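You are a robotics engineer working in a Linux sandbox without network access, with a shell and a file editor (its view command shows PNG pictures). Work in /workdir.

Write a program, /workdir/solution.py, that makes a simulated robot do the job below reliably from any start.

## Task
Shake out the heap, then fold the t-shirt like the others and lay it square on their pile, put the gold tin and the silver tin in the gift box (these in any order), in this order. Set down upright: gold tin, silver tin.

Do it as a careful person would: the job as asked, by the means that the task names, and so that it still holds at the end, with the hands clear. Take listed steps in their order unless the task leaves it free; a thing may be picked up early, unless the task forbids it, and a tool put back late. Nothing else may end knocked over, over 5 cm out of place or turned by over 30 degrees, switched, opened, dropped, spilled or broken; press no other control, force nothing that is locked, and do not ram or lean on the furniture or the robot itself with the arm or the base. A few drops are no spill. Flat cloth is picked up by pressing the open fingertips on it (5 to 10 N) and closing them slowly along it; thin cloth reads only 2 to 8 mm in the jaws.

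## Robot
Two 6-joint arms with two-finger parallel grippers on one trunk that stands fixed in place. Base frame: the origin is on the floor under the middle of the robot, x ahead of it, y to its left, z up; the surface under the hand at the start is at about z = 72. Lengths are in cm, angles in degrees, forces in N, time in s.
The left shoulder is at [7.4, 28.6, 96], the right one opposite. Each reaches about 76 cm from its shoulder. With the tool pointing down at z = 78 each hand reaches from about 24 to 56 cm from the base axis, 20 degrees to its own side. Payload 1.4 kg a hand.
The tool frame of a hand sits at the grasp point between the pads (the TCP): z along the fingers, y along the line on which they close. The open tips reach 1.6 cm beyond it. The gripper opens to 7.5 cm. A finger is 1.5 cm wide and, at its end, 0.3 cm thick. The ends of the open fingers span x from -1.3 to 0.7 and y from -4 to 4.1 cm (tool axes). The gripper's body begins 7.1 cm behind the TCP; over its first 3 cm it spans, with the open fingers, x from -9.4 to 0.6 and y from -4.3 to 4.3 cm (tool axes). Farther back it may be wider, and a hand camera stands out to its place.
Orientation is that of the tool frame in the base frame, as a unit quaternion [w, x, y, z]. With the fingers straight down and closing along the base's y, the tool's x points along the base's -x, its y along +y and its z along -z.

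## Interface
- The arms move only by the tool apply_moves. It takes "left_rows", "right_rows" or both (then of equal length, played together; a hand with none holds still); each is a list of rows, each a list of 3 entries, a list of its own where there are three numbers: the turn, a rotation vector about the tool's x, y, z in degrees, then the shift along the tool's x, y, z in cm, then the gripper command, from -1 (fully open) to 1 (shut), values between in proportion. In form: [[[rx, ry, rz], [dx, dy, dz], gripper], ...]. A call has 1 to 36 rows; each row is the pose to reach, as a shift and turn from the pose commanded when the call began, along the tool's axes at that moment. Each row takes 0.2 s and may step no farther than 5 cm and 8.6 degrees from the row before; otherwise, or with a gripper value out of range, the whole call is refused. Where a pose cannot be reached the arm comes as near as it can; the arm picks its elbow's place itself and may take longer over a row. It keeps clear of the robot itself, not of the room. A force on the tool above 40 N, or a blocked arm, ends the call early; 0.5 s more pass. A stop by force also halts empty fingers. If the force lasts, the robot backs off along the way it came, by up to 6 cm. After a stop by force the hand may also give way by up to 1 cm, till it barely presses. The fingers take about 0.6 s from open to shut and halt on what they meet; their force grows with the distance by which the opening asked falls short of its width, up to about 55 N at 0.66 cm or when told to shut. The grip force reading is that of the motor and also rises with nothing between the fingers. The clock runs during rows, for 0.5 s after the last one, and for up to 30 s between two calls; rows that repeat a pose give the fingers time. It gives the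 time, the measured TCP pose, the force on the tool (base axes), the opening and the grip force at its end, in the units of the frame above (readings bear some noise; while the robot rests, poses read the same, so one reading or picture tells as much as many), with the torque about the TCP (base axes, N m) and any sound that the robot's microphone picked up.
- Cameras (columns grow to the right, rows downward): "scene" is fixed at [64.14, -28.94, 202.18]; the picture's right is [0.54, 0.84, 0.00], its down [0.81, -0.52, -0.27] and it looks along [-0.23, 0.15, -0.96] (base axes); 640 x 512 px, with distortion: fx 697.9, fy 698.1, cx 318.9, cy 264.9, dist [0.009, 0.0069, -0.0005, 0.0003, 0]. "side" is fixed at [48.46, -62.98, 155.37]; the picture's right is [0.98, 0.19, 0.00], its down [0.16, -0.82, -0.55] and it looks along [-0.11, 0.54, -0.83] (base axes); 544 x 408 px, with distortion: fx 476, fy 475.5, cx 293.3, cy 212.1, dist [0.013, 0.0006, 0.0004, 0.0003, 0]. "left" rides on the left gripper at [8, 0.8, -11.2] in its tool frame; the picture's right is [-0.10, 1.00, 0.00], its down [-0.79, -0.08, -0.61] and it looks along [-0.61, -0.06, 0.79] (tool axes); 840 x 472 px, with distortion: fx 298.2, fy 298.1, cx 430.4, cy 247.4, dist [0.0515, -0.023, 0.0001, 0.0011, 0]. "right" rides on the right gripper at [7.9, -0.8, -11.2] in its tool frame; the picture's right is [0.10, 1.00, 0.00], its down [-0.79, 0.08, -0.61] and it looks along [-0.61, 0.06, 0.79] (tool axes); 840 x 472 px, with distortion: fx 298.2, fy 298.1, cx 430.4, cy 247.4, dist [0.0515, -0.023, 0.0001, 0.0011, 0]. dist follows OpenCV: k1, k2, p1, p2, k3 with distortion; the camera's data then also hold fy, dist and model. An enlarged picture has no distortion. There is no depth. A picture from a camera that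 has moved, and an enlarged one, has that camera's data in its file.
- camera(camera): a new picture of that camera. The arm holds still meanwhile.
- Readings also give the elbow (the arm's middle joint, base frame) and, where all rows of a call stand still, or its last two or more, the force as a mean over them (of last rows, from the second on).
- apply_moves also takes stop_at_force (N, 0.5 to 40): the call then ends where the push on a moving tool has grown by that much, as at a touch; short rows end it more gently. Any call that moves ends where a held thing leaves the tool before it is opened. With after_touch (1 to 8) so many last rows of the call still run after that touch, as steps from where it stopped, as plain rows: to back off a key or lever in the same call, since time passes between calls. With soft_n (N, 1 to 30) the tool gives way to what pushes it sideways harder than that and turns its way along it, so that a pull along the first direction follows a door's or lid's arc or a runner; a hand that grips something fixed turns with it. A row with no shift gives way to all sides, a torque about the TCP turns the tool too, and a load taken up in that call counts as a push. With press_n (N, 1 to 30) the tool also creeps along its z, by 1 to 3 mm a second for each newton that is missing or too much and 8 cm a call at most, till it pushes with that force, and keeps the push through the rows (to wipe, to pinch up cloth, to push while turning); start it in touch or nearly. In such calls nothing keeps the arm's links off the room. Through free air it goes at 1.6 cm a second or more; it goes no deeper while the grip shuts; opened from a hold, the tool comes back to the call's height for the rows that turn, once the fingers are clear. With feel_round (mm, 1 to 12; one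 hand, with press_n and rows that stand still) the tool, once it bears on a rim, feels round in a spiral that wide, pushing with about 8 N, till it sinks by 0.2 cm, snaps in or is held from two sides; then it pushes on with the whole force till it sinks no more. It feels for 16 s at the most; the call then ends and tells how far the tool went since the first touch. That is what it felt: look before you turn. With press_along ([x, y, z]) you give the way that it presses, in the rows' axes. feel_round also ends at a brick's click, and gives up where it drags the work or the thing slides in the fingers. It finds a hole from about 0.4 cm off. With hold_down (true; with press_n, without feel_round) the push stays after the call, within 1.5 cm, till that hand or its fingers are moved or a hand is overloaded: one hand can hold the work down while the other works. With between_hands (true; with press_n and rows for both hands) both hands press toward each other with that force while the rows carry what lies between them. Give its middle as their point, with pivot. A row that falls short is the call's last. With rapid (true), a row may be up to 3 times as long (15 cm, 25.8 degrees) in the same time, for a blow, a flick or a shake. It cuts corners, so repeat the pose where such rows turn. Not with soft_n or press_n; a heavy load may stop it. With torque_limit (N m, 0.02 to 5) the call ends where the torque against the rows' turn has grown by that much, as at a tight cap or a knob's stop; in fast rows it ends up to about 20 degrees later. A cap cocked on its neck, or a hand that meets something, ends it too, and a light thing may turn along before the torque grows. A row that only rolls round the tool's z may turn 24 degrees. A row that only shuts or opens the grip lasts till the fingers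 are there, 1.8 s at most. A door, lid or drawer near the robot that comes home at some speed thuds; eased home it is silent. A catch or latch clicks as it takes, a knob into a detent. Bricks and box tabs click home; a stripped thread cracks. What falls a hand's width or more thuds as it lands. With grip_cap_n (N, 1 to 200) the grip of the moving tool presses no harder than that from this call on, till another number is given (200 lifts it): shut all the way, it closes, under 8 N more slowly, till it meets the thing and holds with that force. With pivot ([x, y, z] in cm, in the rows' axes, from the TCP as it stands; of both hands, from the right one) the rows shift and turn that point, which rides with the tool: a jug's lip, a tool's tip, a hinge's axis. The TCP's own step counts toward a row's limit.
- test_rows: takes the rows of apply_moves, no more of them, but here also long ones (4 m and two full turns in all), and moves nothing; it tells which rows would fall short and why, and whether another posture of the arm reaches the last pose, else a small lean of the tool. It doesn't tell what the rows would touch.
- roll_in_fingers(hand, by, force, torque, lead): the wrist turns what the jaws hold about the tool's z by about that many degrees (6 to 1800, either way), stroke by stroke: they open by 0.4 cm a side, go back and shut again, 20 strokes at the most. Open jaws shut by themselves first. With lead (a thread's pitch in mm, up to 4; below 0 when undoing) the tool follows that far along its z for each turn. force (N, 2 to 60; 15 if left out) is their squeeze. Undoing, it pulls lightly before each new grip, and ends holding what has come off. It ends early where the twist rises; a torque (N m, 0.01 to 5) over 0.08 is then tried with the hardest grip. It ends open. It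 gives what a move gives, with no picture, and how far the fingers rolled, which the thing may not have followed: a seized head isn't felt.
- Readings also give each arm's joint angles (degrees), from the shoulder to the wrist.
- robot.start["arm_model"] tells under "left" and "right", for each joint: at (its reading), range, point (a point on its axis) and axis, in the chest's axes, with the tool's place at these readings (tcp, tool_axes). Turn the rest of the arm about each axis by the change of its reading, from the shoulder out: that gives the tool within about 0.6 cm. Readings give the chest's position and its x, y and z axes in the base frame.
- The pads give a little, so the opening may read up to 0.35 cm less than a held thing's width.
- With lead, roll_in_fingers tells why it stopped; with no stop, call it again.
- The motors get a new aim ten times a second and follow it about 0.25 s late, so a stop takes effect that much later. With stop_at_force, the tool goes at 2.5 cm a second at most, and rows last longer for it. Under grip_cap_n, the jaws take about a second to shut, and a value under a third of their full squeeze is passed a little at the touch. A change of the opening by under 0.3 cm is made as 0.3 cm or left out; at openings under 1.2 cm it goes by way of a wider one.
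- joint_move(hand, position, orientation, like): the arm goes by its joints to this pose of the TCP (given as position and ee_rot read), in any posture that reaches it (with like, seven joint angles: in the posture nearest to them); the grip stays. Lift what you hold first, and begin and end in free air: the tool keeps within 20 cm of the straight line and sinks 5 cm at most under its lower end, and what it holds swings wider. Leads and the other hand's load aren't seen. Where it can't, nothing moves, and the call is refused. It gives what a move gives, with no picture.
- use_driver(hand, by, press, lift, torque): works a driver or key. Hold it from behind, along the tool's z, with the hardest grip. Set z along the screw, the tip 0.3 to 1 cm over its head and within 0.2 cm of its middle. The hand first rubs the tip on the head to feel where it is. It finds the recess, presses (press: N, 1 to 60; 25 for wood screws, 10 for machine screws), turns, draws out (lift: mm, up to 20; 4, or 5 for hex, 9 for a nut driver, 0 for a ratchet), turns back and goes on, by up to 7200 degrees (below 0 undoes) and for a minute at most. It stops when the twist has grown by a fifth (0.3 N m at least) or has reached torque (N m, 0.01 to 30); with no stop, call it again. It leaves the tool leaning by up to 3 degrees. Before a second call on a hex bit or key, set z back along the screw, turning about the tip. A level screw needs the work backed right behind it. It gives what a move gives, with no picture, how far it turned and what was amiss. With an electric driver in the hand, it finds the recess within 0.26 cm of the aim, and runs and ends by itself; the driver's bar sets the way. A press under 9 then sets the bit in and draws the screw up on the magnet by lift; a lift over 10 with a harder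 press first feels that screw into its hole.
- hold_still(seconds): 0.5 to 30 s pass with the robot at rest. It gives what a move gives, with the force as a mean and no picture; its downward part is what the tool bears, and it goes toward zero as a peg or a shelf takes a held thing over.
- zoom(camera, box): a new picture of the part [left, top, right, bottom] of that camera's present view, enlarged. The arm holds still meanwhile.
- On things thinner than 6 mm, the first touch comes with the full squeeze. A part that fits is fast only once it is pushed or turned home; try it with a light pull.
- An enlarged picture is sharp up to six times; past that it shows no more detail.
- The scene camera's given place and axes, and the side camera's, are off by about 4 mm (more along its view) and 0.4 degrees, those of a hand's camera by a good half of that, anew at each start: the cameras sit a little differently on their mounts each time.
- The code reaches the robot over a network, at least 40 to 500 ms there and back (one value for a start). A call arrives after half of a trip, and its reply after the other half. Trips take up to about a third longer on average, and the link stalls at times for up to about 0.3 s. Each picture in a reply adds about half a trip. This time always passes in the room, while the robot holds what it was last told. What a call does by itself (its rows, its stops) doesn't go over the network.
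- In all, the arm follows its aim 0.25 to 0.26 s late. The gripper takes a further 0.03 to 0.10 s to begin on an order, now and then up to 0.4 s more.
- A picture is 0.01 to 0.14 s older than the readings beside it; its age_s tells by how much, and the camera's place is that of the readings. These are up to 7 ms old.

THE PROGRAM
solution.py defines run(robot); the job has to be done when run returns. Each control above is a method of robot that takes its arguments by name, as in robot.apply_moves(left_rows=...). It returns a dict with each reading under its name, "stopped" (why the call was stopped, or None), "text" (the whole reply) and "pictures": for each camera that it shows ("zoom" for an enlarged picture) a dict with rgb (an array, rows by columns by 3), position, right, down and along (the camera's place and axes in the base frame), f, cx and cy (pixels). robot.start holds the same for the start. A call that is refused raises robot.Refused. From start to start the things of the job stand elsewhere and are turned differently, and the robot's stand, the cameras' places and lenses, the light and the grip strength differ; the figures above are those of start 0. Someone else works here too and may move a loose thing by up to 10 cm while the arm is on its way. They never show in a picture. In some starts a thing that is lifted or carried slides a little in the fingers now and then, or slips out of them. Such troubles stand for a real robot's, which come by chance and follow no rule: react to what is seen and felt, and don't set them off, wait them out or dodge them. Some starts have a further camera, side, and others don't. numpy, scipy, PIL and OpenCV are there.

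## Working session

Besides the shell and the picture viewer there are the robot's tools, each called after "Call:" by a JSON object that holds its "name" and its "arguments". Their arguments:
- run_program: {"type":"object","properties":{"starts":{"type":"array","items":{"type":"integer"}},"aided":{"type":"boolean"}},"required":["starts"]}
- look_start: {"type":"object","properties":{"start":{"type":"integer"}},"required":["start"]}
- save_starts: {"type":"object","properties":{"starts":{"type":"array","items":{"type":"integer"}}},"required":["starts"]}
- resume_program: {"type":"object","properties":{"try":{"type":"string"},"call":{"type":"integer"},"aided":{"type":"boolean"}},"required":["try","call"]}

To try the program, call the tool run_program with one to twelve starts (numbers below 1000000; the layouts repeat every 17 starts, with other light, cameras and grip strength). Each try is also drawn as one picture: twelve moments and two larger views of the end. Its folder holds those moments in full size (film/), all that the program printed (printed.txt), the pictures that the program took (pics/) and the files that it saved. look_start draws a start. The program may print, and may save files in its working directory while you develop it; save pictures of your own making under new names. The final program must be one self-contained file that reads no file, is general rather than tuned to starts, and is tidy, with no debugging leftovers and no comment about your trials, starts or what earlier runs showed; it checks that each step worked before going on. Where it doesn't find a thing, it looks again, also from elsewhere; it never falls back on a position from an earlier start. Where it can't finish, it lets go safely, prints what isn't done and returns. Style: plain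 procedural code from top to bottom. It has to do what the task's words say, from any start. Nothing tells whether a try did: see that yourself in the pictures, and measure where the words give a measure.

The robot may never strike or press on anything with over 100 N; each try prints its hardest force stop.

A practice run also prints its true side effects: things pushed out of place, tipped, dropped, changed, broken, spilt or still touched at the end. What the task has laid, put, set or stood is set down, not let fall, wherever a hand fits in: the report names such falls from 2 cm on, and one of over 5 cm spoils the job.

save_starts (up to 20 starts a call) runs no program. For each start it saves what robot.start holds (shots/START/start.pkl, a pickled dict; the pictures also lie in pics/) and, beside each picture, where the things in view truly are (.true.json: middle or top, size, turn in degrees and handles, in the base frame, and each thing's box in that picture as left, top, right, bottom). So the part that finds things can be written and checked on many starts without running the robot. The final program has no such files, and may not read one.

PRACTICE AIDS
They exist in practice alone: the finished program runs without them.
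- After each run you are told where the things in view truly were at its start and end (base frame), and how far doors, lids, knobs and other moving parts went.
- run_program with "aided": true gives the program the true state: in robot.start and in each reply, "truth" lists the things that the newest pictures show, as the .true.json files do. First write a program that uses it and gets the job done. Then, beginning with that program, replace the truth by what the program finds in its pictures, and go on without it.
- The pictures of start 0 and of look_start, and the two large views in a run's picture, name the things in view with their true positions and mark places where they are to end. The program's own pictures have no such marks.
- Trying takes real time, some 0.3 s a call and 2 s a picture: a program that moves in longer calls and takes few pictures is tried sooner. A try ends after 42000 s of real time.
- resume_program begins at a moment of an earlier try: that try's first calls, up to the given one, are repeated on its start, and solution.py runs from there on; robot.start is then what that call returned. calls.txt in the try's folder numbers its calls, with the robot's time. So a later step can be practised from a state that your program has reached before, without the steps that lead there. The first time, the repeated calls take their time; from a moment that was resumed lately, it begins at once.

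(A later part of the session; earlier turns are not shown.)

```bash
cd /workdir && wc -l src/*.py && cat src/a_motion.py
```

```text
  282 src/a_motion.py
  272 src/b_vision.py
  216 src/c_things.py
  504 src/d_cloth.py
  235 src/e_pile.py
   54 src/f_main.py
   10 src/t1.py
   34 src/t2.py
   19 src/t3.py
   14 src/t4.py
   63 src/t5.py
   16 src/t6.py
   99 src/x_debug.py
 1818 total
import math

import cv2
import numpy as np
from scipy.optimize import least_squares
from scipy.spatial.transform import Rotation

TABLE = 72.0
HANDS = ('left', 'right')
SIDE = {'left': 1, 'right': -1}
OTHER = {'left': 'right', 'right': 'left'}
JOINT_LOW = (-148, -88, 2, -88, 2, -118)
JOINT_HIGH = (173, 118, 175, 88, 178, 118)
UPPER_ARM, FOREARM = 26.4, 25.22
JOINT_STIFFNESS = np.array([8000, 8000, 1000])  # shoulder, elbow, wrist in N cm per radian

# A hand's pose is [x, y, z, bearing, tilt, roll, opening]: the fingers lean by
# tilt from straight down toward the bearing; with roll 0 the jaws close level.
X, Y, Z, BEARING, TILT, ROLL, OPENING = range(7)
aimed = {}
reading = {}
place = {}


class Failed(Exception):
    pass


# ---------------------------------------------------------------- geometry

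def unit(degrees):
    return np.array([math.cos(math.radians(degrees)), math.sin(math.radians(degrees))])


def heading(v):
    return math.degrees(math.atan2(v[1], v[0]))


def wrap(degrees, period=360.0):
    return (degrees + period / 2) % period - period / 2


def tool_axes(bearing, tilt, roll):
    cb, sb, ct, st, cr, sr = (f(math.radians(a)) for a in (bearing, tilt, roll) for f in (math.cos, math.sin))
    x, y = (-ct * cb, -ct * sb, -st), (-sb, cb, 0.0)
    return ([cr * a - sr * b for a, b in zip(x, y)], [cr * b + sr * a for a, b in zip(x, y)],
            [st * cb, st * sb, -ct])


def rotation(pose):
    return np.array(tool_axes(*pose[BEARING:OPENING])).T


def posture(hand, pose):
    """The joint angles at a pose in radians, and the cm left to the stretched arm."""
    side = SIDE[hand]
    x, _, z = tool_axes(*pose[BEARING:OPENING])
    wrist = [pose[i] - 4.4 * x[i] - 16.63 * z[i] - o for i, o in enumerate((6, 30 * side, 96))]
    swing = math.atan2(wrist[1], wrist[0])
    c, s = math.cos(swing), math.sin(swing)
    sideways = math.asin(max(-1, min(1, c * z[1] - s * z[0])))
    pitch = math.atan2(-z[2], c * z[0] + s * z[1])
    pitch += 2 * math.pi * (pitch < -math.pi / 2)
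    out = math.hypot(wrist[0], wrist[1]) - 7.4 * math.cos(pitch) - 2
    up = wrist[2] + 7.4 * math.sin(pitch)
    spare = UPPER_ARM + FOREARM - math.hypot(out, up)
    span = min(max(math.hypot(out, up), 2.0), UPPER_ARM + FOREARM - 1e-6)
    shoulder = math.atan2(out, up) - math.acos((UPPER_ARM ** 2 + span ** 2 - FOREARM ** 2) / (2 * UPPER_ARM * span))
    elbow = math.pi + 0.24 - math.acos((UPPER_ARM ** 2 + FOREARM ** 2 - span ** 2) / (2 * UPPER_ARM * FOREARM))
    x0 = (-math.sin(pitch) * c, -math.sin(pitch) * s, -math.cos(pitch))
    y0 = (z[1] * x0[2] - z[2] * x0[1], z[2] * x0[0] - z[0] * x0[2], z[0] * x0[1] - z[1] * x0[0])
    roll = math.atan2(sum(a * b for a, b in zip(x, y0)), sum(a * b for a, b in zip(x, x0)))
    return (-side * swing, shoulder, elbow, pitch - shoulder - elbow + math.pi / 2,
            math.pi / 2 + side * sideways, -side * roll), spare


def joint_margin(hand, pose):
    """Degrees left to the nearest joint limit or to the stretched arm."""
    joints, spare = posture(hand, pose)
    return min(5 * spare, *(min(math.degrees(q) - low, high - math.degrees(q))
                            for q, low, high in zip(joints, JOINT_LOW, JOINT_HIGH)))


def pressing(hand, pose, force):
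    """The pose to command so that the soft arm stays at this one and presses down with that force."""
    (swing, shoulder, elbow, *_), _ = posture(hand, pose)
    along = unit(-SIDE[hand] * math.degrees(swing))
    tcp = np.array([(pose[:2] - (6, 30 * SIDE[hand])) @ along, pose[Z]])
    joints = np.cumsum([(2, 96), UPPER_ARM * np.array([math.sin(shoulder), math.cos(shoulder)]),
                        FOREARM * np.array([math.sin(shoulder + elbow - 0.24), math.cos(shoulder + elbow - 0.24)])], 0)
    arms = tcp - joints
    turns = force * arms[:, 0] / JOINT_STIFFNESS
    command = shifted(pose, (*(along * (turns @ arms[:, 1])), -turns @ arms[:, 0]))
    command[TILT] -= math.degrees(turns.sum())
    return command


def outward(hand, point):
    return heading((point[0] - 6, point[1] - 30 * SIDE[hand]))


def with_reach(hand, pose, margin=6):
    """The pose with the nearest tilt that the arm reaches, or None."""
    trial = [float(v) for v in pose]
    for change in range(0, 111, 2):
        for tilt in (pose[TILT] + change, pose[TILT] - change):
            trial[TILT] = tilt
            if min(-10, pose[TILT]) <= tilt <= 110 and joint_margin(hand, trial) > margin:
                return np.array(trial)
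    return None


def at(hand, point, bearing=None, tilt=0, roll=0, opening=None):
    """A pose within reach; close to the trunk the fingers lean back so that the wrist clears it."""
    if tilt == 0 and abs(point[1]) < 40:
        tilt = np.interp(point[0], (25, 31), (-12, 0))
    pose = np.array([*point, outward(hand, point) if bearing is None else bearing, tilt, roll,
                     np.nan if opening is None else opening], float)
    for margin in (13, 8, 3):
        reached = with_reach(hand, pose, margin)
        if reached is not None:
            return reached
    return pose


def shifted(pose, by=(0, 0, 0), opening=None):
    pose = np.array(pose, float)
    pose[:3] += by
    if opening is not None:
        pose[OPENING] = opening
    return pose


# ------------------------------------------------------------------ motion

def position(hand):
    return np.array(reading[hand + '_position'], float)


def gap(hand):
    return reading[hand + '_grip_width']


def yaw_of(hand):
    return aimed[hand][BEARING] + aimed[hand][ROLL]


def measured_axes(hand):
    w, x, y, z = reading[hand + '_ee_rot']
    return Rotation.from_quat([x, y, z, w]).as_matrix()


def take_measured_pose(hand):
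    axes, ahead = measured_axes(hand), outward(hand, position(hand))
    bearing = ahead + wrap(heading(axes[:2, 2]) - ahead, 180)
    tilt = math.degrees(math.atan2(axes[:2, 2] @ unit(bearing), -axes[2, 2]))
    plain = np.array(tool_axes(bearing, tilt, 0))
    roll = math.degrees(math.atan2(-axes[:, 0] @ plain[1], axes[:, 0] @ plain[0]))
    opening = aimed[hand][OPENING] if hand in aimed else gap(hand)
    aimed[hand] = np.array([*position(hand), bearing, tilt, wrap(bearing + roll - ahead) + ahead - bearing, opening])


def as_rows(hand, poses):
    base = rotation(aimed[hand]).T
    return [[Rotation.from_matrix(base @ rotation(p)).as_rotvec(degrees=True).tolist(),
             (base @ (p[:3] - aimed[hand][:3])).tolist(), float(np.clip(1 - p[OPENING] / 3.75, -1, 1))] for p in poses]


def reaches(robot, hand, *poses):
    rows = as_rows(hand, [shifted(pose, opening=aimed[hand][OPENING]) for pose in poses])
    return 'short' not in robot.test_rows(**{hand + '_rows': rows})['text']


def play(robot, rows, **options):
    """Plays one pose a row for each hand; False if the rows were cut short."""
    count = len(next(iter(rows.values())))
    for first in range(0, count, 36):
        arguments = {}
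        for hand, poses in rows.items():
            arguments[hand + '_rows'] = as_rows(hand, poses[first:first + 36])
            aimed[hand] = poses[first:first + 36][-1].copy()
        reading.update(robot.apply_moves(**arguments, **options))
        leeway = 3 if 'out of reach' in reading['text'] else 9
        astray = any(np.linalg.norm(position(hand) - aimed[hand][:3]) > leeway for hand in rows)
        if reading['stopped'] or astray:
            for hand in rows:
                turning = astray or np.abs(rows[hand][first] - aimed[hand])[BEARING:OPENING].max() > 1
                if turning:
                    take_measured_pose(hand)
                aimed[hand][:3] = position(hand)
            return False
    return True


def plan(legs, step, turn):
    """Rows along straight legs, each a dict of poses, with the tilt kept within reach."""
    hands = [hand for hand in HANDS if any(hand in leg for leg in legs)]
    now = {hand: aimed[hand] for hand in hands}
    rows = {hand: [] for hand in hands}
    for leg in legs:
        goal = {hand: np.where(np.isnan(leg.get(hand, now[hand])), now[hand], leg.get(hand, now[hand]))
                for hand in hands}
        parts = 1 + int(max(np.abs((goal[h] - now[h])[:OPENING] / [3, 3, 3, 8, 8, 8]).max() for h in hands))
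        tracks, effort = {}, np.zeros(parts)
        for hand in hands:
            track = np.linspace(now[hand], goal[hand], parts + 1)
            for pose in track[1:]:
                reached = with_reach(hand, pose, np.interp(pose[Z] - TABLE, (6, 10), (3, 9)))
                if reached is not None:
                    pose[TILT] = reached[TILT]
            turns = Rotation.from_matrix([rotation(pose) for pose in track])
            effort = np.maximum(effort, np.maximum(np.linalg.norm(np.diff(track[:, :3], axis=0), axis=1) / step,
                                                   np.degrees((turns[:-1].inv() * turns[1:]).magnitude()) / turn))
            tracks[hand] = track
        effort = np.concatenate([[0], np.cumsum(effort + 1e-6)])
        moments = np.linspace(0, effort[-1], max(int(math.ceil(effort[-1])), leg.get('rows', 1)) + 1)[1:]
        for hand in hands:
            rows[hand] += list(np.stack([np.interp(moments, effort, column) for column in tracks[hand].T], 1))
            now[hand] = tracks[hand][-1]
    return rows


def move(robot, *legs, step=4.7, turn=7.9, **options):
    """Moves along the legs from where the hands are read to be, which takes out the arms' sag."""
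    hands = [hand for hand in HANDS if any(hand in leg for leg in legs)]
    for hand in hands:
        askew = Rotation.from_matrix(measured_axes(hand).T @ rotation(aimed[hand])).magnitude()
        if askew > math.radians(4.5) and np.linalg.norm(reading[hand + '_ft_force']) < 3:
            take_measured_pose(hand)
        aimed[hand][:3] = position(hand)
    done = play(robot, plan(legs, step, turn), **options)
    if 'other arm' in reading['text']:
        play(robot, plan([{hand: here(hand, (0, 4 * SIDE[hand], 0)) for hand in hands}], step, turn))
    elif not done and "robot's body" in reading['text']:
        play(robot, plan([{hand: here(hand) + (3, 0, 2, 0, -10, 0, 0) for hand in hands}], step, turn))
    return done


def go(robot, *legs, **options):
    if not move(robot, *legs, **options):
        raise Failed('a move was cut short')


def here(hand, by=(0, 0, 0), opening=None):
    return shifted([*position(hand), *aimed[hand][BEARING:]], by, opening)


def parked(hand, opening=None):
    return at(hand, (26, 42, 100) if hand == 'left' else (22, -54, 100), opening=opening)


def park(robot, *hands):
    for _ in range(3 * bool(hands)):
        lifts = {hand: here(hand, (0, 0, max(0, 88 - position(hand)[2]))) for hand in hands}
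        if move(robot, lifts, {hand: parked(hand) for hand in hands}):
            return


def facing(hand, point, yaw, tilt=0, bearing=None):
    """The jaws close across yaw; the fingers lean outward as far as the reach asks."""
    ahead = outward(hand, point)
    bearing = ahead if bearing is None else bearing
    return at(hand, point, bearing, tilt, ahead + np.clip(wrap(yaw - ahead), -102, 108) - bearing)


def tips_on(pose, z):
    """The pose shifted so that its fingertips, not its grasp point, are over its place and at this height."""
    return shifted(pose, np.array([0, 0, z + 0.3 - pose[Z]]) - 1.6 * rotation(pose)[:, 2])


def touch_down(robot, hand, pose):
    """Lowers the hand straight till it bears on something; gives how far above the pose it is then read to be."""
    move(robot, {hand: pose}, {hand: shifted(pose, (0, 0, -0.4))}, step=1)
    for _ in range(3):
        if position(hand)[2] < aimed[hand][Z] + 0.5 and reading[hand + '_ft_force'][2] < 4:
            play(robot, {hand: [shifted(aimed[hand], (0, 0, -0.6))]})
    return position(hand)[2] - pose[Z]


def let_go(robot, *hands, opening=3):
    move(robot, {hand: here(hand, (0, 0, 0.3), opening) for hand in hands})
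    move(robot, {hand: here(hand, (0, 0, 10)) for hand in hands})
```

```bash
cd /workdir && cat src/d_cloth.py | head -330
```

```text
# ----------------------------------------------------------- seeing the shirt

CLOTH = TABLE + 0.5
SHIRT_WIDTH = 34.6
WORD = 13.7  # the length of the word that is printed on the chest


def see_shirt(robot, level=CLOTH):
    """A map of the table and the shirt's patch on it."""
    zone = (MAP_X > place['edge'] - 1) & (depth_in(MAP, *place['pile'][:2], BOARD_SIZE) < -1)
    view = overview(robot, level, (abs(MAP_X - 52) < 14) & (abs(MAP_Y - place['middle']) < 22))
    for hand in (None, *HANDS):
        if hand and not holds(hand):
            more = top_view(look_at(robot, hand, (48, 25 * SIDE[hand] - 15), 38), level)
            view = np.where(np.isnan(more), view, more)
            park(robot, hand)
        found = patches(morph(cloth_colour(view) | badge(view), cv2.MORPH_CLOSE, 0.5) & zone, 60)
        if found:
            dump('shirt', view, found[:1])
            return view, found[0]
    raise Failed('the shirt was not found')


def tip_of(shirt, direction, hand=None):
    """The outermost point of the cloth in this direction, of those that the hand reaches."""
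    points = MAP[shirt & place['free']]
    if not len(points):
        raise Failed('no part of the shirt lies free')
    beyond = np.maximum(distance(points, (6, 30 * SIDE[hand])) - 64, 0) if hand else 0
    return points[np.argmax(points @ unit(direction) - 3 * beyond)]


def hem_corners(view, shirt):
    """The corners of a straight, square-ended far edge as long as the hem, or None."""
    bare = known(view) & ~shirt
    for turn in (0, 20, -20):
        corners = {hand: tip_of(shirt, turn + 35 * SIDE[hand]) for hand in HANDS}
        left, right = corners.values()
        angle = heading(left - right) - 90
        line = np.linspace(left, right, 30)[3:-3]
        straight = not (sample(bare, line - 2.5 * unit(angle)) | sample(shirt, line + 3.5 * unit(angle))).any()
        square = all(not sample(shirt, tip + turned((-8, 4 * SIDE[hand]), angle))
                     and not sample(bare, tip + turned((-9, -4 * SIDE[hand]), angle)) for hand, tip in corners.items())
        log('hem?', distance(left, right), straight, square)
        plain = not chest_is_up(view, shirt & (MAP_X > line[:, 0].mean() - 16))
        if 27 < distance(left, right) < 39 and abs(angle) < 30 and line[:, 0].mean() > 46 and straight and square and plain:
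            return corners
    return None


def collar_of_open_shirt(view, shirt):
    """Where the collar is if the shirt lies open, stretched away from the hands; else None."""
    def flaws(collar):
        down, across = collar[0] - MAP_X, abs(MAP_Y - collar[1])
        body = (across < SHIRT_WIDTH / 2 - 2.5) & (down > np.maximum(2.5, across - 5)) & (down < 26)
        around = (across > 29) | (down < 0.45 * across - 5)
        return ((body & pale(view, 0.55) & ~shirt).sum() + (around & shirt).sum()) / PIXELS ** 2

    top = tip_of(shirt, 0)[0]
    collar = min((np.array([top, place['middle'] + aside]) for aside in (0, 1.5, -1.5, 3, -3)), key=flaws)
    log('collar', collar, flaws(collar))
    return collar if flaws(collar) < 12 and max(54, place['edge'] + 23) < top < 67 else None


def lettering(view, shirt, rough):
    """The middle of what shows of the word on the chest, the direction toward the collar and the word's length."""
    inside = morph(shirt, cv2.MORPH_ERODE, 0.75) & known(view) & ~morph(badge(view), cv2.MORPH_DILATE, 1)
    plain = view[inside & teal(view), 0]
    found = plain.size and patches(morph(inside & (view[..., 0] > np.median(plain) + 0.2), cv2.MORPH_CLOSE, 1), 8)
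    if not found:
        return np.zeros(2), rough, 0
    points = MAP[found[0]]
    upward = rough + wrap(heading(np.linalg.svd(points - points.mean(0), full_matrices=False)[2][1]) - rough, 180)
    local = turned(points, -upward)
    log('word', np.ptp(local, axis=0), upward, rough)
    return turned((np.median(local[:, 0]), (local[:, 1].min() + local[:, 1].max()) / 2), upward), upward, np.ptp(local[:, 1])


def chest_of(view, shirt, rough):
    chest, upward, length = lettering(view, shirt, rough)
    if abs(length - WORD) > 2.5 or abs(upward - rough) > 25:
        raise Failed('the chest does not lie flat')
    return chest, upward


def chest_is_up(view, shirt):
    warm = (view[..., 0] > 1.15 * view[..., 2]) & (view[..., 0] > 0.35)
    return (warm & morph(shirt, cv2.MORPH_ERODE, 1)).sum() > PIXELS ** 2


def creases(view, chest, upward):
    """The area of the dark creases round the word on the chest."""
    light = view[teal(view) & (depth_in(MAP, chest, upward, (13, 13)) > 0), 1]
    return (light < 0.78 * np.median(np.append(light, 1))).sum() / PIXELS ** 2


def straight_edge(shirt, rough):
    """The middle, outward direction and length of the straight edge that faces about this way."""
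    border = MAP[shirt & ~morph(shirt, cv2.MORPH_ERODE, 0.25)]
    border = border[sample(shirt, border - 2 * unit(rough)) & ~sample(shirt, border + 1.5 * unit(rough))]
    heights = [border @ unit(angle) for angle in rough + np.arange(-24, 25, 2)]
    points = border[max((abs(h - level) < 0.8 for h in heights for level in h[::4]), key=np.sum)]
    along = np.linalg.svd(points - points.mean(0), full_matrices=False)[2][0]
    low, high = np.percentile((points - points.mean(0)) @ along, (1, 99))
    return points.mean(0) + along * (low + high) / 2, rough + wrap(heading(along) + 90 - rough, 180), high - low


def end_of(shirt, start, direction):
    """Where the cloth ends on the way from a point on it."""
    line = start + np.arange(0, 45, 0.125)[:, None] * unit(direction)
    return line[np.argmin(sample(shirt, line))]


# ---------------------------------------------------------- handling the shirt

misfit = {hand: np.zeros(2) for hand in HANDS}  # from the map to a hand's own readings, as last measured


def holds(hand):
    return aimed[hand][OPENING] == 0 and gap(hand) > 0.06


def fingertips(hand):
    return position(hand)[:2] + 1.6 * rotation(aimed[hand])[:2, 2]


def carry(robot, *legs, **options):
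    go(robot, *legs, **options)
    if not all(holds(hand) for hand in HANDS if hand in legs[-1]):
        raise Failed('the shirt slipped out')


def measure_misfit(robot, hand, view, spot, level):
    """How far from its place on the map the hand's own camera sees the cloth round the spot."""
    near, reach = np.round(spot * PIXELS) / PIXELS, 4.5
    seen = sample(top_view(snap(robot, hand), level), near + grid(10))
    mapped = sample(view, near + grid(10 + reach))
    weight = np.exp(-distance(grid(10), (0, 0)) / 3.5) * known(seen)
    cost = sum(cv2.matchTemplate(np.float32(known(mapped) & (teal(mapped) == cloth)),
                                 np.float32(weight * (teal(seen) != cloth)), cv2.TM_CCORR) for cloth in (True, False))
    misfit[hand] = -grid(reach).reshape(-1, 2)[np.argmin(cost + 0.5 * distance(grid(reach), (0, 0)) ** 2)]
    log('misfit', hand, spot, misfit[hand], cost.min())
    if not teal(seen).any():
        raise Failed('the shirt is not where it was seen')
    return misfit[hand]


def on_table(hand, spot, yaw=None, tilt=0):
    """The pose with both fingertips on the table round the spot."""
    bearing = outward(hand, spot) if yaw is None else yaw
    return tips_on(at(hand, (*spot, TABLE + 2), bearing, tilt), TABLE)


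def pinch(robot, view, poses, width=3.0, force=6, pinned=(0, 0), level=CLOTH):
    """Looks from close above, presses the open fingertips on the cloth and closes them along it; False at a miss.

    The finger that lies in the pinned direction stays where it is while the other one closes.
    """
    spots = {hand: pose[:2] + 1.6 * rotation(pose)[:2, 2] for hand, pose in poses.items()}
    go(robot, *({hand: shifted(pose, (0, 0, up), 7.5) for hand, pose in poses.items()} for up in (10, 5)))
    poses = {hand: shifted(pose, (*measure_misfit(robot, hand, view, spots[hand], level), 0), width)
             for hand, pose in poses.items()}

    def jaws(opening, press, up=0):
        by = (*np.multiply(pinned, (width - opening) / 2), up)
        return {hand: pressing(hand, shifted(pose, by, opening), press) for hand, pose in poses.items()}

    move(robot, {**jaws(width, 0, 3.2), 'rows': 2})
    move(robot, poses, jaws(width, force - 1), {**jaws(width, force - 0.5), 'rows': 2},
         {**jaws(0, force + 1), 'rows': round(3 + width)}, {**jaws(0, force - 1), 'rows': 3}, jaws(0, 0, 2.5), step=1.3)
    missed = [hand for hand in poses if not holds(hand) or gap(hand) > 1.3 + width / 4]
    if missed:
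        let_go(robot, *missed)
    return not missed


def take_tip(robot, view, shirt, hand, tip, width=3.0, yaw=None):
    """Pinches the cloth just inside the tip, and farther in after a miss."""
    for reach in (4, 9, 14):
        spot = MAP[shirt & (distance(MAP, tip) < reach)].mean(0)
        if pinch(robot, view, {hand: on_table(hand, spot, yaw)}, width):
            return
    raise Failed('the fingers did not catch the cloth')


def abreast(centre, z, width, angle=0, jaws=12):
    """The hands side by side across the angle, turned toward each other by jaws."""
    return {hand: facing(hand, (*(centre + SIDE[hand] * width / 2 * unit(angle + 90)), z), angle - SIDE[hand] * jaws)
            for hand in HANDS}


def lifted(up, *hands):
    return {hand: here(hand, (0, 0, up)) for hand in hands}


def apart():
    return float(np.linalg.norm(position('left') - position('right')))


def set_down(robot):
    """Lays what the hands hold of the shirt on the free part of the table, and parks them."""
    if all(map(holds, HANDS)):
        move(robot, {'left': here('left', opening=4), 'rows': 2}, {'left': here('left', (0, 6, 6), 4)})
    park(robot, *(hand for hand in HANDS if not holds(hand)))
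    for hand in filter(holds, HANDS):
        spot = (47, place['middle'] + 10)
        for _ in range(3):
            if move(robot, lifted(8, hand), {hand: at(hand, (spot[0], position(hand)[1], 132))},
                    {hand: at(hand, (*spot, 125))}, {hand: at(hand, (*spot, TABLE + 7))}):
                break
        let_go(robot, hand)
        park(robot, hand)
        place['on the pile'] = False


def shake(robot, *hands):
    play(robot, {hand: [shifted(aimed[hand], (0, 0, -10)), aimed[hand]] * 2 for hand in hands}, rapid=True)


# ------------------------------------------------------------- shaking it out

def take_heap(robot):
    _, heap = see_shirt(robot)
    depth = cv2.distanceTransform(np.uint8(heap), cv2.DIST_L2, 3)
    top = at('right', (*MAP[depth == depth.max()][0], TABLE + 5.5), opening=4)
    move(robot, {'right': shifted(top, (0, 0, 12))}, {'right': top, 'rows': 4}, {'right': shifted(top, opening=0)})


def draw_out(robot):
    """The right hand shakes the shirt and trails it over the table, which leaves a corner at the far end."""
    x, start = max(42, place['edge'] + 13), min(place['middle'] + 20, 10)
    carry(robot, lifted(12, 'right'), {'right': at('right', (x, (start + position('right')[1]) / 2, 131))})
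    shake(robot, 'right')
    carry(robot, {'right': at('right', (x, start, 126))}, {'right': at('right', (x, start - 51, TABLE + 5))})
    return see_shirt(robot)


def lower(robot, width):
    """Brings the hands down on the table, with the cloth between them slack."""
    near = max(place['edge'] + 7, 31)
    go(robot, abreast((near - 1, place['middle']), 80, width - 3), abreast((near, place['middle']), 76, width - 4))


def take_far_corners(robot):
    """Ends with two corners that lie far apart in the hands."""
    if all(map(holds, HANDS)):
        lower(robot, max(apart(), 32))
    elif holds('left'):
        x = max(42, place['edge'] + 13)
        go(robot, lifted(8, 'left'), {'left': at('left', (x, place['middle'], 125))},
           {'left': at('left', (x, place['middle'] + 18, TABLE + 4))})
    if holds('left'):
        let_go(robot, 'left')
    park(robot, *(hand for hand in HANDS if not holds(hand)))
    if not holds('right'):
        view, shirt = see_shirt(robot)
        take_tip(robot, view, shirt, 'right', tip_of(shirt, -70, 'right'), 4)
    for wanted in (52, 42, 0):
        view, shirt = draw_out(robot)
        tip = tip_of(shirt, 90)
        hand = 'left' if distance(tip, position('right')) > wanted + 2 else 'right'
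        log('strip', distance(tip, position('right')), 'held', which(position('right')), 'tip', which(tip))
        if hand == 'right':
            let_go(robot, 'right')
        take_tip(robot, view, shirt, hand, tip, 4)
        if hand == 'left':
            return


def pull_taut(robot):
    carry(robot, lifted(8, *HANDS), abreast((48, place['middle']), 123, max(apart() - 2, 32)))
    while reading['right_ft_force'][1] - reading['left_ft_force'][1] < 7 and apart() < 53:
        carry(robot, abreast((48, place['middle']), 123, apart() + 4.5))
    log('spread', apart(), reading['right_ft_force'][1] - reading['left_ft_force'][1])
    return apart() - 1


def spread(robot, width, far, drop):
    """Both hands shake the hanging shirt and lay it on the table from far away toward the robot."""
    shake(robot, *HANDS)
    carry(robot, abreast((far, place['middle']), TABLE + drop, width), {'rows': 2},
          abreast((far - 33, place['middle']), TABLE + drop - 31, width), step=4)
    view = see_shirt(robot)
    log('LAID', width, [which(position(hand)) for hand in HANDS])
    return view


def swap_hands(robot):
    """Turns the shirt round: both sleeves are laid to the left and each is taken by the other hand."""
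    near = np.array([max(place['edge'] + 5, 32), min(place['middle'] + 22, 10)])
    far = np.array([56, near[1] - 9])
    carry(robot, lifted(8, *HANDS), abreast((46, place['middle']), 121, 28),
          *({'left': at('left', (near[0], y, z), tilt=32), 'right': at('right', (far[0], y - 9, z))}
            for y, z in ((-18, 116), (near[1] - 19, 93), (near[1], 76))))
    let_go(robot, *HANDS)
    park(robot, *HANDS)
    for hand, spot, way, yaw in (('right', near, 113, 0), ('left', far, 45, None)):
        view, shirt = see_shirt(robot)
        tip = tip_of(shirt & (distance(MAP, spot) < distance(MAP[shirt], spot).min() + 8), way)
        log('swap', which(tip))
        take_tip(robot, view, shirt, hand, tip, yaw=yaw)
        if hand == 'right':
            carry(robot, lifted(6, 'right'), {'right': facing('right', (near[0] + 1, far[1] - 21, 82), 0)})


def take_instead(robot, view, shirt, tips):
    for hand, tip in tips.items():
        log('take', hand, which(tip))
        let_go(robot, hand)
        take_tip(robot, view, shirt, hand, tip)


def take_hem(robot):
    """The hands take turns at the farthest tip till they hold the sleeves, which lays the hem out straight."""
    hand = None
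    for _ in range(5):
        width = pull_taut(robot)
        if hand and width < SHIRT_WIDTH + 2.5:
            return
        view, shirt = spread(robot, width, np.clip(place['edge'] + 35, 61, 67), 41)
        corners, tip = hem_corners(view, shirt), tip_of(shirt, 0)
        lower(robot, width)
        if corners:
            take_instead(robot, view, shirt, corners)
            return
        hand = OTHER[hand] if hand else min(HANDS, key=lambda hand: distance(tip, position(hand)))
        if not reaches(robot, hand, on_table(hand, tip - (4, SIDE[hand]))):
            hand = OTHER[hand]
```

```bash
cd /workdir && sed -n 330,504p src/d_cloth.py
```

```text
            hand = OTHER[hand]
        take_instead(robot, view, shirt, {hand: tip_of(shirt, 0, hand)})
    raise Failed('the hem was not found')


def open_out(robot):
    """Ends with the shirt on its chest and the hem's corners in the hands; gives the collar's place."""
    take_far_corners(robot)
    take_hem(robot)
    for _ in range(4):
        carry(robot, lifted(8, *HANDS), abreast((48, place['middle']), 123, SHIRT_WIDTH - 2))
        view, shirt = spread(robot, SHIRT_WIDTH - 2, np.clip(place['edge'] + 28, 58, 61), 49)
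        collar = collar_of_open_shirt(view, shirt)
        if chest_is_up(view, shirt):
            sleeves = shirt & (MAP_X > tip_of(shirt, 0)[0] - 15)
            lower(robot, SHIRT_WIDTH)
            take_instead(robot, view, shirt, {hand: tip_of(sleeves, 65 * SIDE[hand], hand) for hand in HANDS})
            swap_hands(robot)
            take_hem(robot)
        elif collar is not None:
            return collar
    raise Failed('the shirt did not open out')


# -------------------------------------------------------------------- folding

def fold_in_half(robot, collar):
    """Lays the hem short of the collar, then as much farther as it takes to make the shirt as long as the others."""
    ends = dict.fromkeys(HANDS, collar - (4, 0))

    def hem(back, z, slack):
        return {hand: abreast(ends[hand] - (back, 0), z, SHIRT_WIDTH - slack, jaws=0)[hand] for hand in HANDS}

    carry(robot, hem(18, 93, 0.6), step=3)
    carry(robot, hem(3, 83, 0.6), hem(0, 77, 1.5), step=3)
    _, shirt = see_shirt(robot)
    fold, angle, _ = straight_edge(shirt, 180)
    top = MAP_X[shirt & (abs(MAP_Y - collar[1]) < 6)].max(initial=0)
    for hand in HANDS:
        excess = top - fold[0] + 0.17 * SIDE[hand] * np.clip(angle - 180, -5, 5) - (PILE_SIZE[0] - 2.8)
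        ends[hand] = ends[hand] + (np.clip(2 * excess, 0, 7), 0)
    log('hem', top, fold, angle, ends)
    carry(robot, hem(0, 76.5, 2), step=2)
    carry(robot, hem(0, 75, 2.6))
    let_go(robot, *HANDS)
    park(robot, *HANDS)


def see_half_fold(robot, rough):
    view, shirt = see_shirt(robot)
    middle, angle, length = straight_edge(shirt, rough)
    depths = [distance(end_of(shirt, start, angle + 180), start) + 2
              for start in middle + turned([(-2, -10), (-2, 0), (-2, 10)], angle)]
    log('HALF', middle, angle, length, depths)
    if length < 27 or min(depths) < 19 or max(depths) > 27.5:
        raise Failed('the fold across the shirt is crooked')
    return view, shirt, middle, angle


def turn_over(robot):
    """Lifts the halved shirt by its fold and draws it over the table's edge, which lays it smooth with the chest up."""
    view, shirt, middle, angle = see_half_fold(robot, 180)
    ends = {hand: end_of(shirt, middle + turned((-3, -15.3 * SIDE[hand]), angle), angle) for hand in HANDS}
    if not pinch(robot, view, {hand: on_table(hand, end, -90 * SIDE[hand]) for hand, end in ends.items()}, 4):
        raise Failed('the fingers did not catch the fold')
    edge, y = place['edge'], place['middle'] + 2
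    brink, fold = max(edge - 8, 16), np.array([max(56.5, edge + 24.5), y + 2.5])
    low = np.interp(edge - brink, (3, 7), (93.5, 90))

    def hands(centre, z, angle=0, slack=0):
        return abreast(centre, z, SHIRT_WIDTH - 1.6 - slack, angle, 90)

    carry(robot, hands((42, y - 2), 90, slack=2), hands((38, y), 101), step=3.5)
    move(robot, hands((brink, y), 101), hands((brink, y), low), step=3.5)
    carry(robot, hands((edge + 5, y), low - 2), hands((edge / 2 + 27, y), low - 7, 4), hands((49, y + 0.5), 78.5, 12),
          hands(fold - 2 * unit(20), 74.5, 20, 1), hands(fold, 74.2, 20, 2), hands(fold - 1.5 * unit(20), 74.2, 20, 3),
          step=2.5)
    let_go(robot, *HANDS)
    park(robot, *HANDS)


# Where the hands hold the shirt's side, from the fold across it; cloth beyond the left hand would hang in a pleat.
GRIP = {'left': 1.6, 'right': 18.0}
ASLANT = -105  # the collar's direction while the folded shirt waits on the table
held_at = {}  # each hand's place along and across the side that they hold, from its middle


def take_side_line(robot):
    """Takes both ends of the line along which the shirt's left side is to be folded under."""
    view, shirt, _, angle = see_half_fold(robot, 20)
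    chest, _ = chest_of(view, shirt, angle + 180)
    foot = end_of(shirt, chest + (PILE_SIZE[1] / 2 + 0.4) * unit(angle + 90), angle)
    log('side line', foot, chest)
    for hand, yaws, tilt in (('left', (0, -8, -16), 0), ('right', (0,), 25)):
        poses = [on_table(hand, foot - (GRIP[hand] + 0.7) * unit(angle), angle + yaw, tilt) for yaw in yaws]
        if not pinch(robot, view, {hand: min(poses, key=lambda pose: max(pose[TILT], 30))}, 7, 8):
            raise Failed('the fingers did not catch the side')
        held_at[hand] = np.array([GRIP[hand] + 0.7 - PILE_SIZE[0] / 2 - 0.5 * SIDE[hand], 0])
        if hand == 'left':
            carry(robot, {hand: tips_on(at(hand, (*fingertips(hand), TABLE + 4), -65, 32, 55), TABLE + 1.5)})


def side_line(target, out, up):
    """The hands along a line that runs with the target's length, so far out from its middle and above it."""
    centre, direction, level = target
    alike = abs(yaw_of('left') - yaw_of('right')) < 90
    poses = {}
    for hand in HANDS:
        spot = centre + turned(held_at[hand] + (0, out), direction)
        ahead = outward(hand, spot)
        if hand == 'left':
            lean = (np.interp(level + up, (TABLE + 4, PILE_TOP + 2), (19, 32 if alike else 38)),
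                    min(ahead, -35 if alike else -55))
        else:
            lean = (27 if alike else 20, ahead + np.interp(up, (12, 32), (50, 15)))
        yaw = yaw_of(hand) + wrap(direction - yaw_of(hand), 180)
        poses[hand] = tips_on(facing(hand, (*spot, level + up + 1), yaw, *lean), level + up)
    return poses


def fold_sides(robot, target, out, high):
    """Lays the hanging shirt away from the robot and then back over itself, so that both sides end up under the chest.

    The hands turn round so far out and so high; the higher, the wider the shirt stays.
    """
    touch = out - 14.2 + 0.36 * high
    carry(robot, side_line(target, touch - 11, 32), {'rows': 2}, step=4)
    for way in (((touch, 24.5), (out - 0.5, high + 1), (out, high)), ((out + 7 - high / 2, 11.5), (3.5, 5.3), (-5.4, 3.5))):
        carry(robot, *(side_line(target, *where) for where in way), step=2.5)


def leave_folded(robot, target):
    """The hands ease their pull, and the fingers open on their way out, which smooths the cloth that they held."""
    def moved(hand, along, out, up, opening=None):
        return here(hand, (*turned((SIDE[hand] * along, out), target[1]), up), opening)

    carry(robot, side_line(target, -5.4, 2.2))
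    pull = np.subtract(reading['left_ft_force'], reading['right_ft_force'])[:2] @ unit(target[1]) / 2
    move(robot, {hand: moved(hand, np.clip(0.5 * pull - 1, 0, 3), 0, 0) for hand in HANDS}, step=2)
    move(robot, {**{hand: moved(hand, 0, -5.2, 0.5, 5) for hand in HANDS}, 'rows': 4})
    move(robot, {hand: moved(hand, 0, 2, 6) for hand in HANDS}, step=2)
    park(robot, *HANDS)


def see_packet(robot):
    """The map, the folded shirt's patch on it, the word on its chest, its direction and how far on its middle lies."""
    view, shirt = see_shirt(robot, TABLE + 1.5)
    chest, upward, length = lettering(view, shirt, ASLANT)
    chest = chest + (WORD - length) / 2 * unit(upward + 90)
    angle = upward + np.clip(straight_edge(shirt, upward + 180)[1] - 180 - upward, -8, 8) / 2
    local = turned(MAP[shirt] - chest, -angle)
    low, high = local.min(0), local.max(0)
    log('PACKET', chest, angle, 'print', upward, 'along', low[0], high[0], 'near', low[1], 'far', high[1],
        'fill', 100 * len(local) / PIXELS ** 2 / (high - low).prod(), 'crease', creases(view, chest, upward))
    zoom(robot, 'packet', chest, TABLE + 2, ('scene',))
    if (length < 9.5 or abs(high[0] - low[0] - PILE_SIZE[0]) > 2.8 or abs(low[1] + PILE_SIZE[1] / 2) > 3
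            or creases(view, chest, upward) > 7):
        raise Failed('the folded shirt is not square')
    return view, shirt, chest, angle, (low[0] + high[0]) / 2, upward


def fold_on_table(robot):
    """Folds the shirt beside the place to which the pile is brought; gives its middle."""
    fold_in_half(robot, open_out(robot))
    turn_over(robot)
    target = np.array([max(place['edge'] + 14, 44), place['middle'] + 13]), ASLANT, TABLE
    try:
        take_side_line(robot)
        carry(robot, lifted(8, *HANDS), side_line((target[0], ASLANT - 15, TABLE), 0, 27), step=3)
        fold_sides(robot, target, 17, 21)
    except Failed:
        set_down(robot)
        raise
    leave_folded(robot, target)
    return MAP[see_packet(robot)[1]].mean(0)
```

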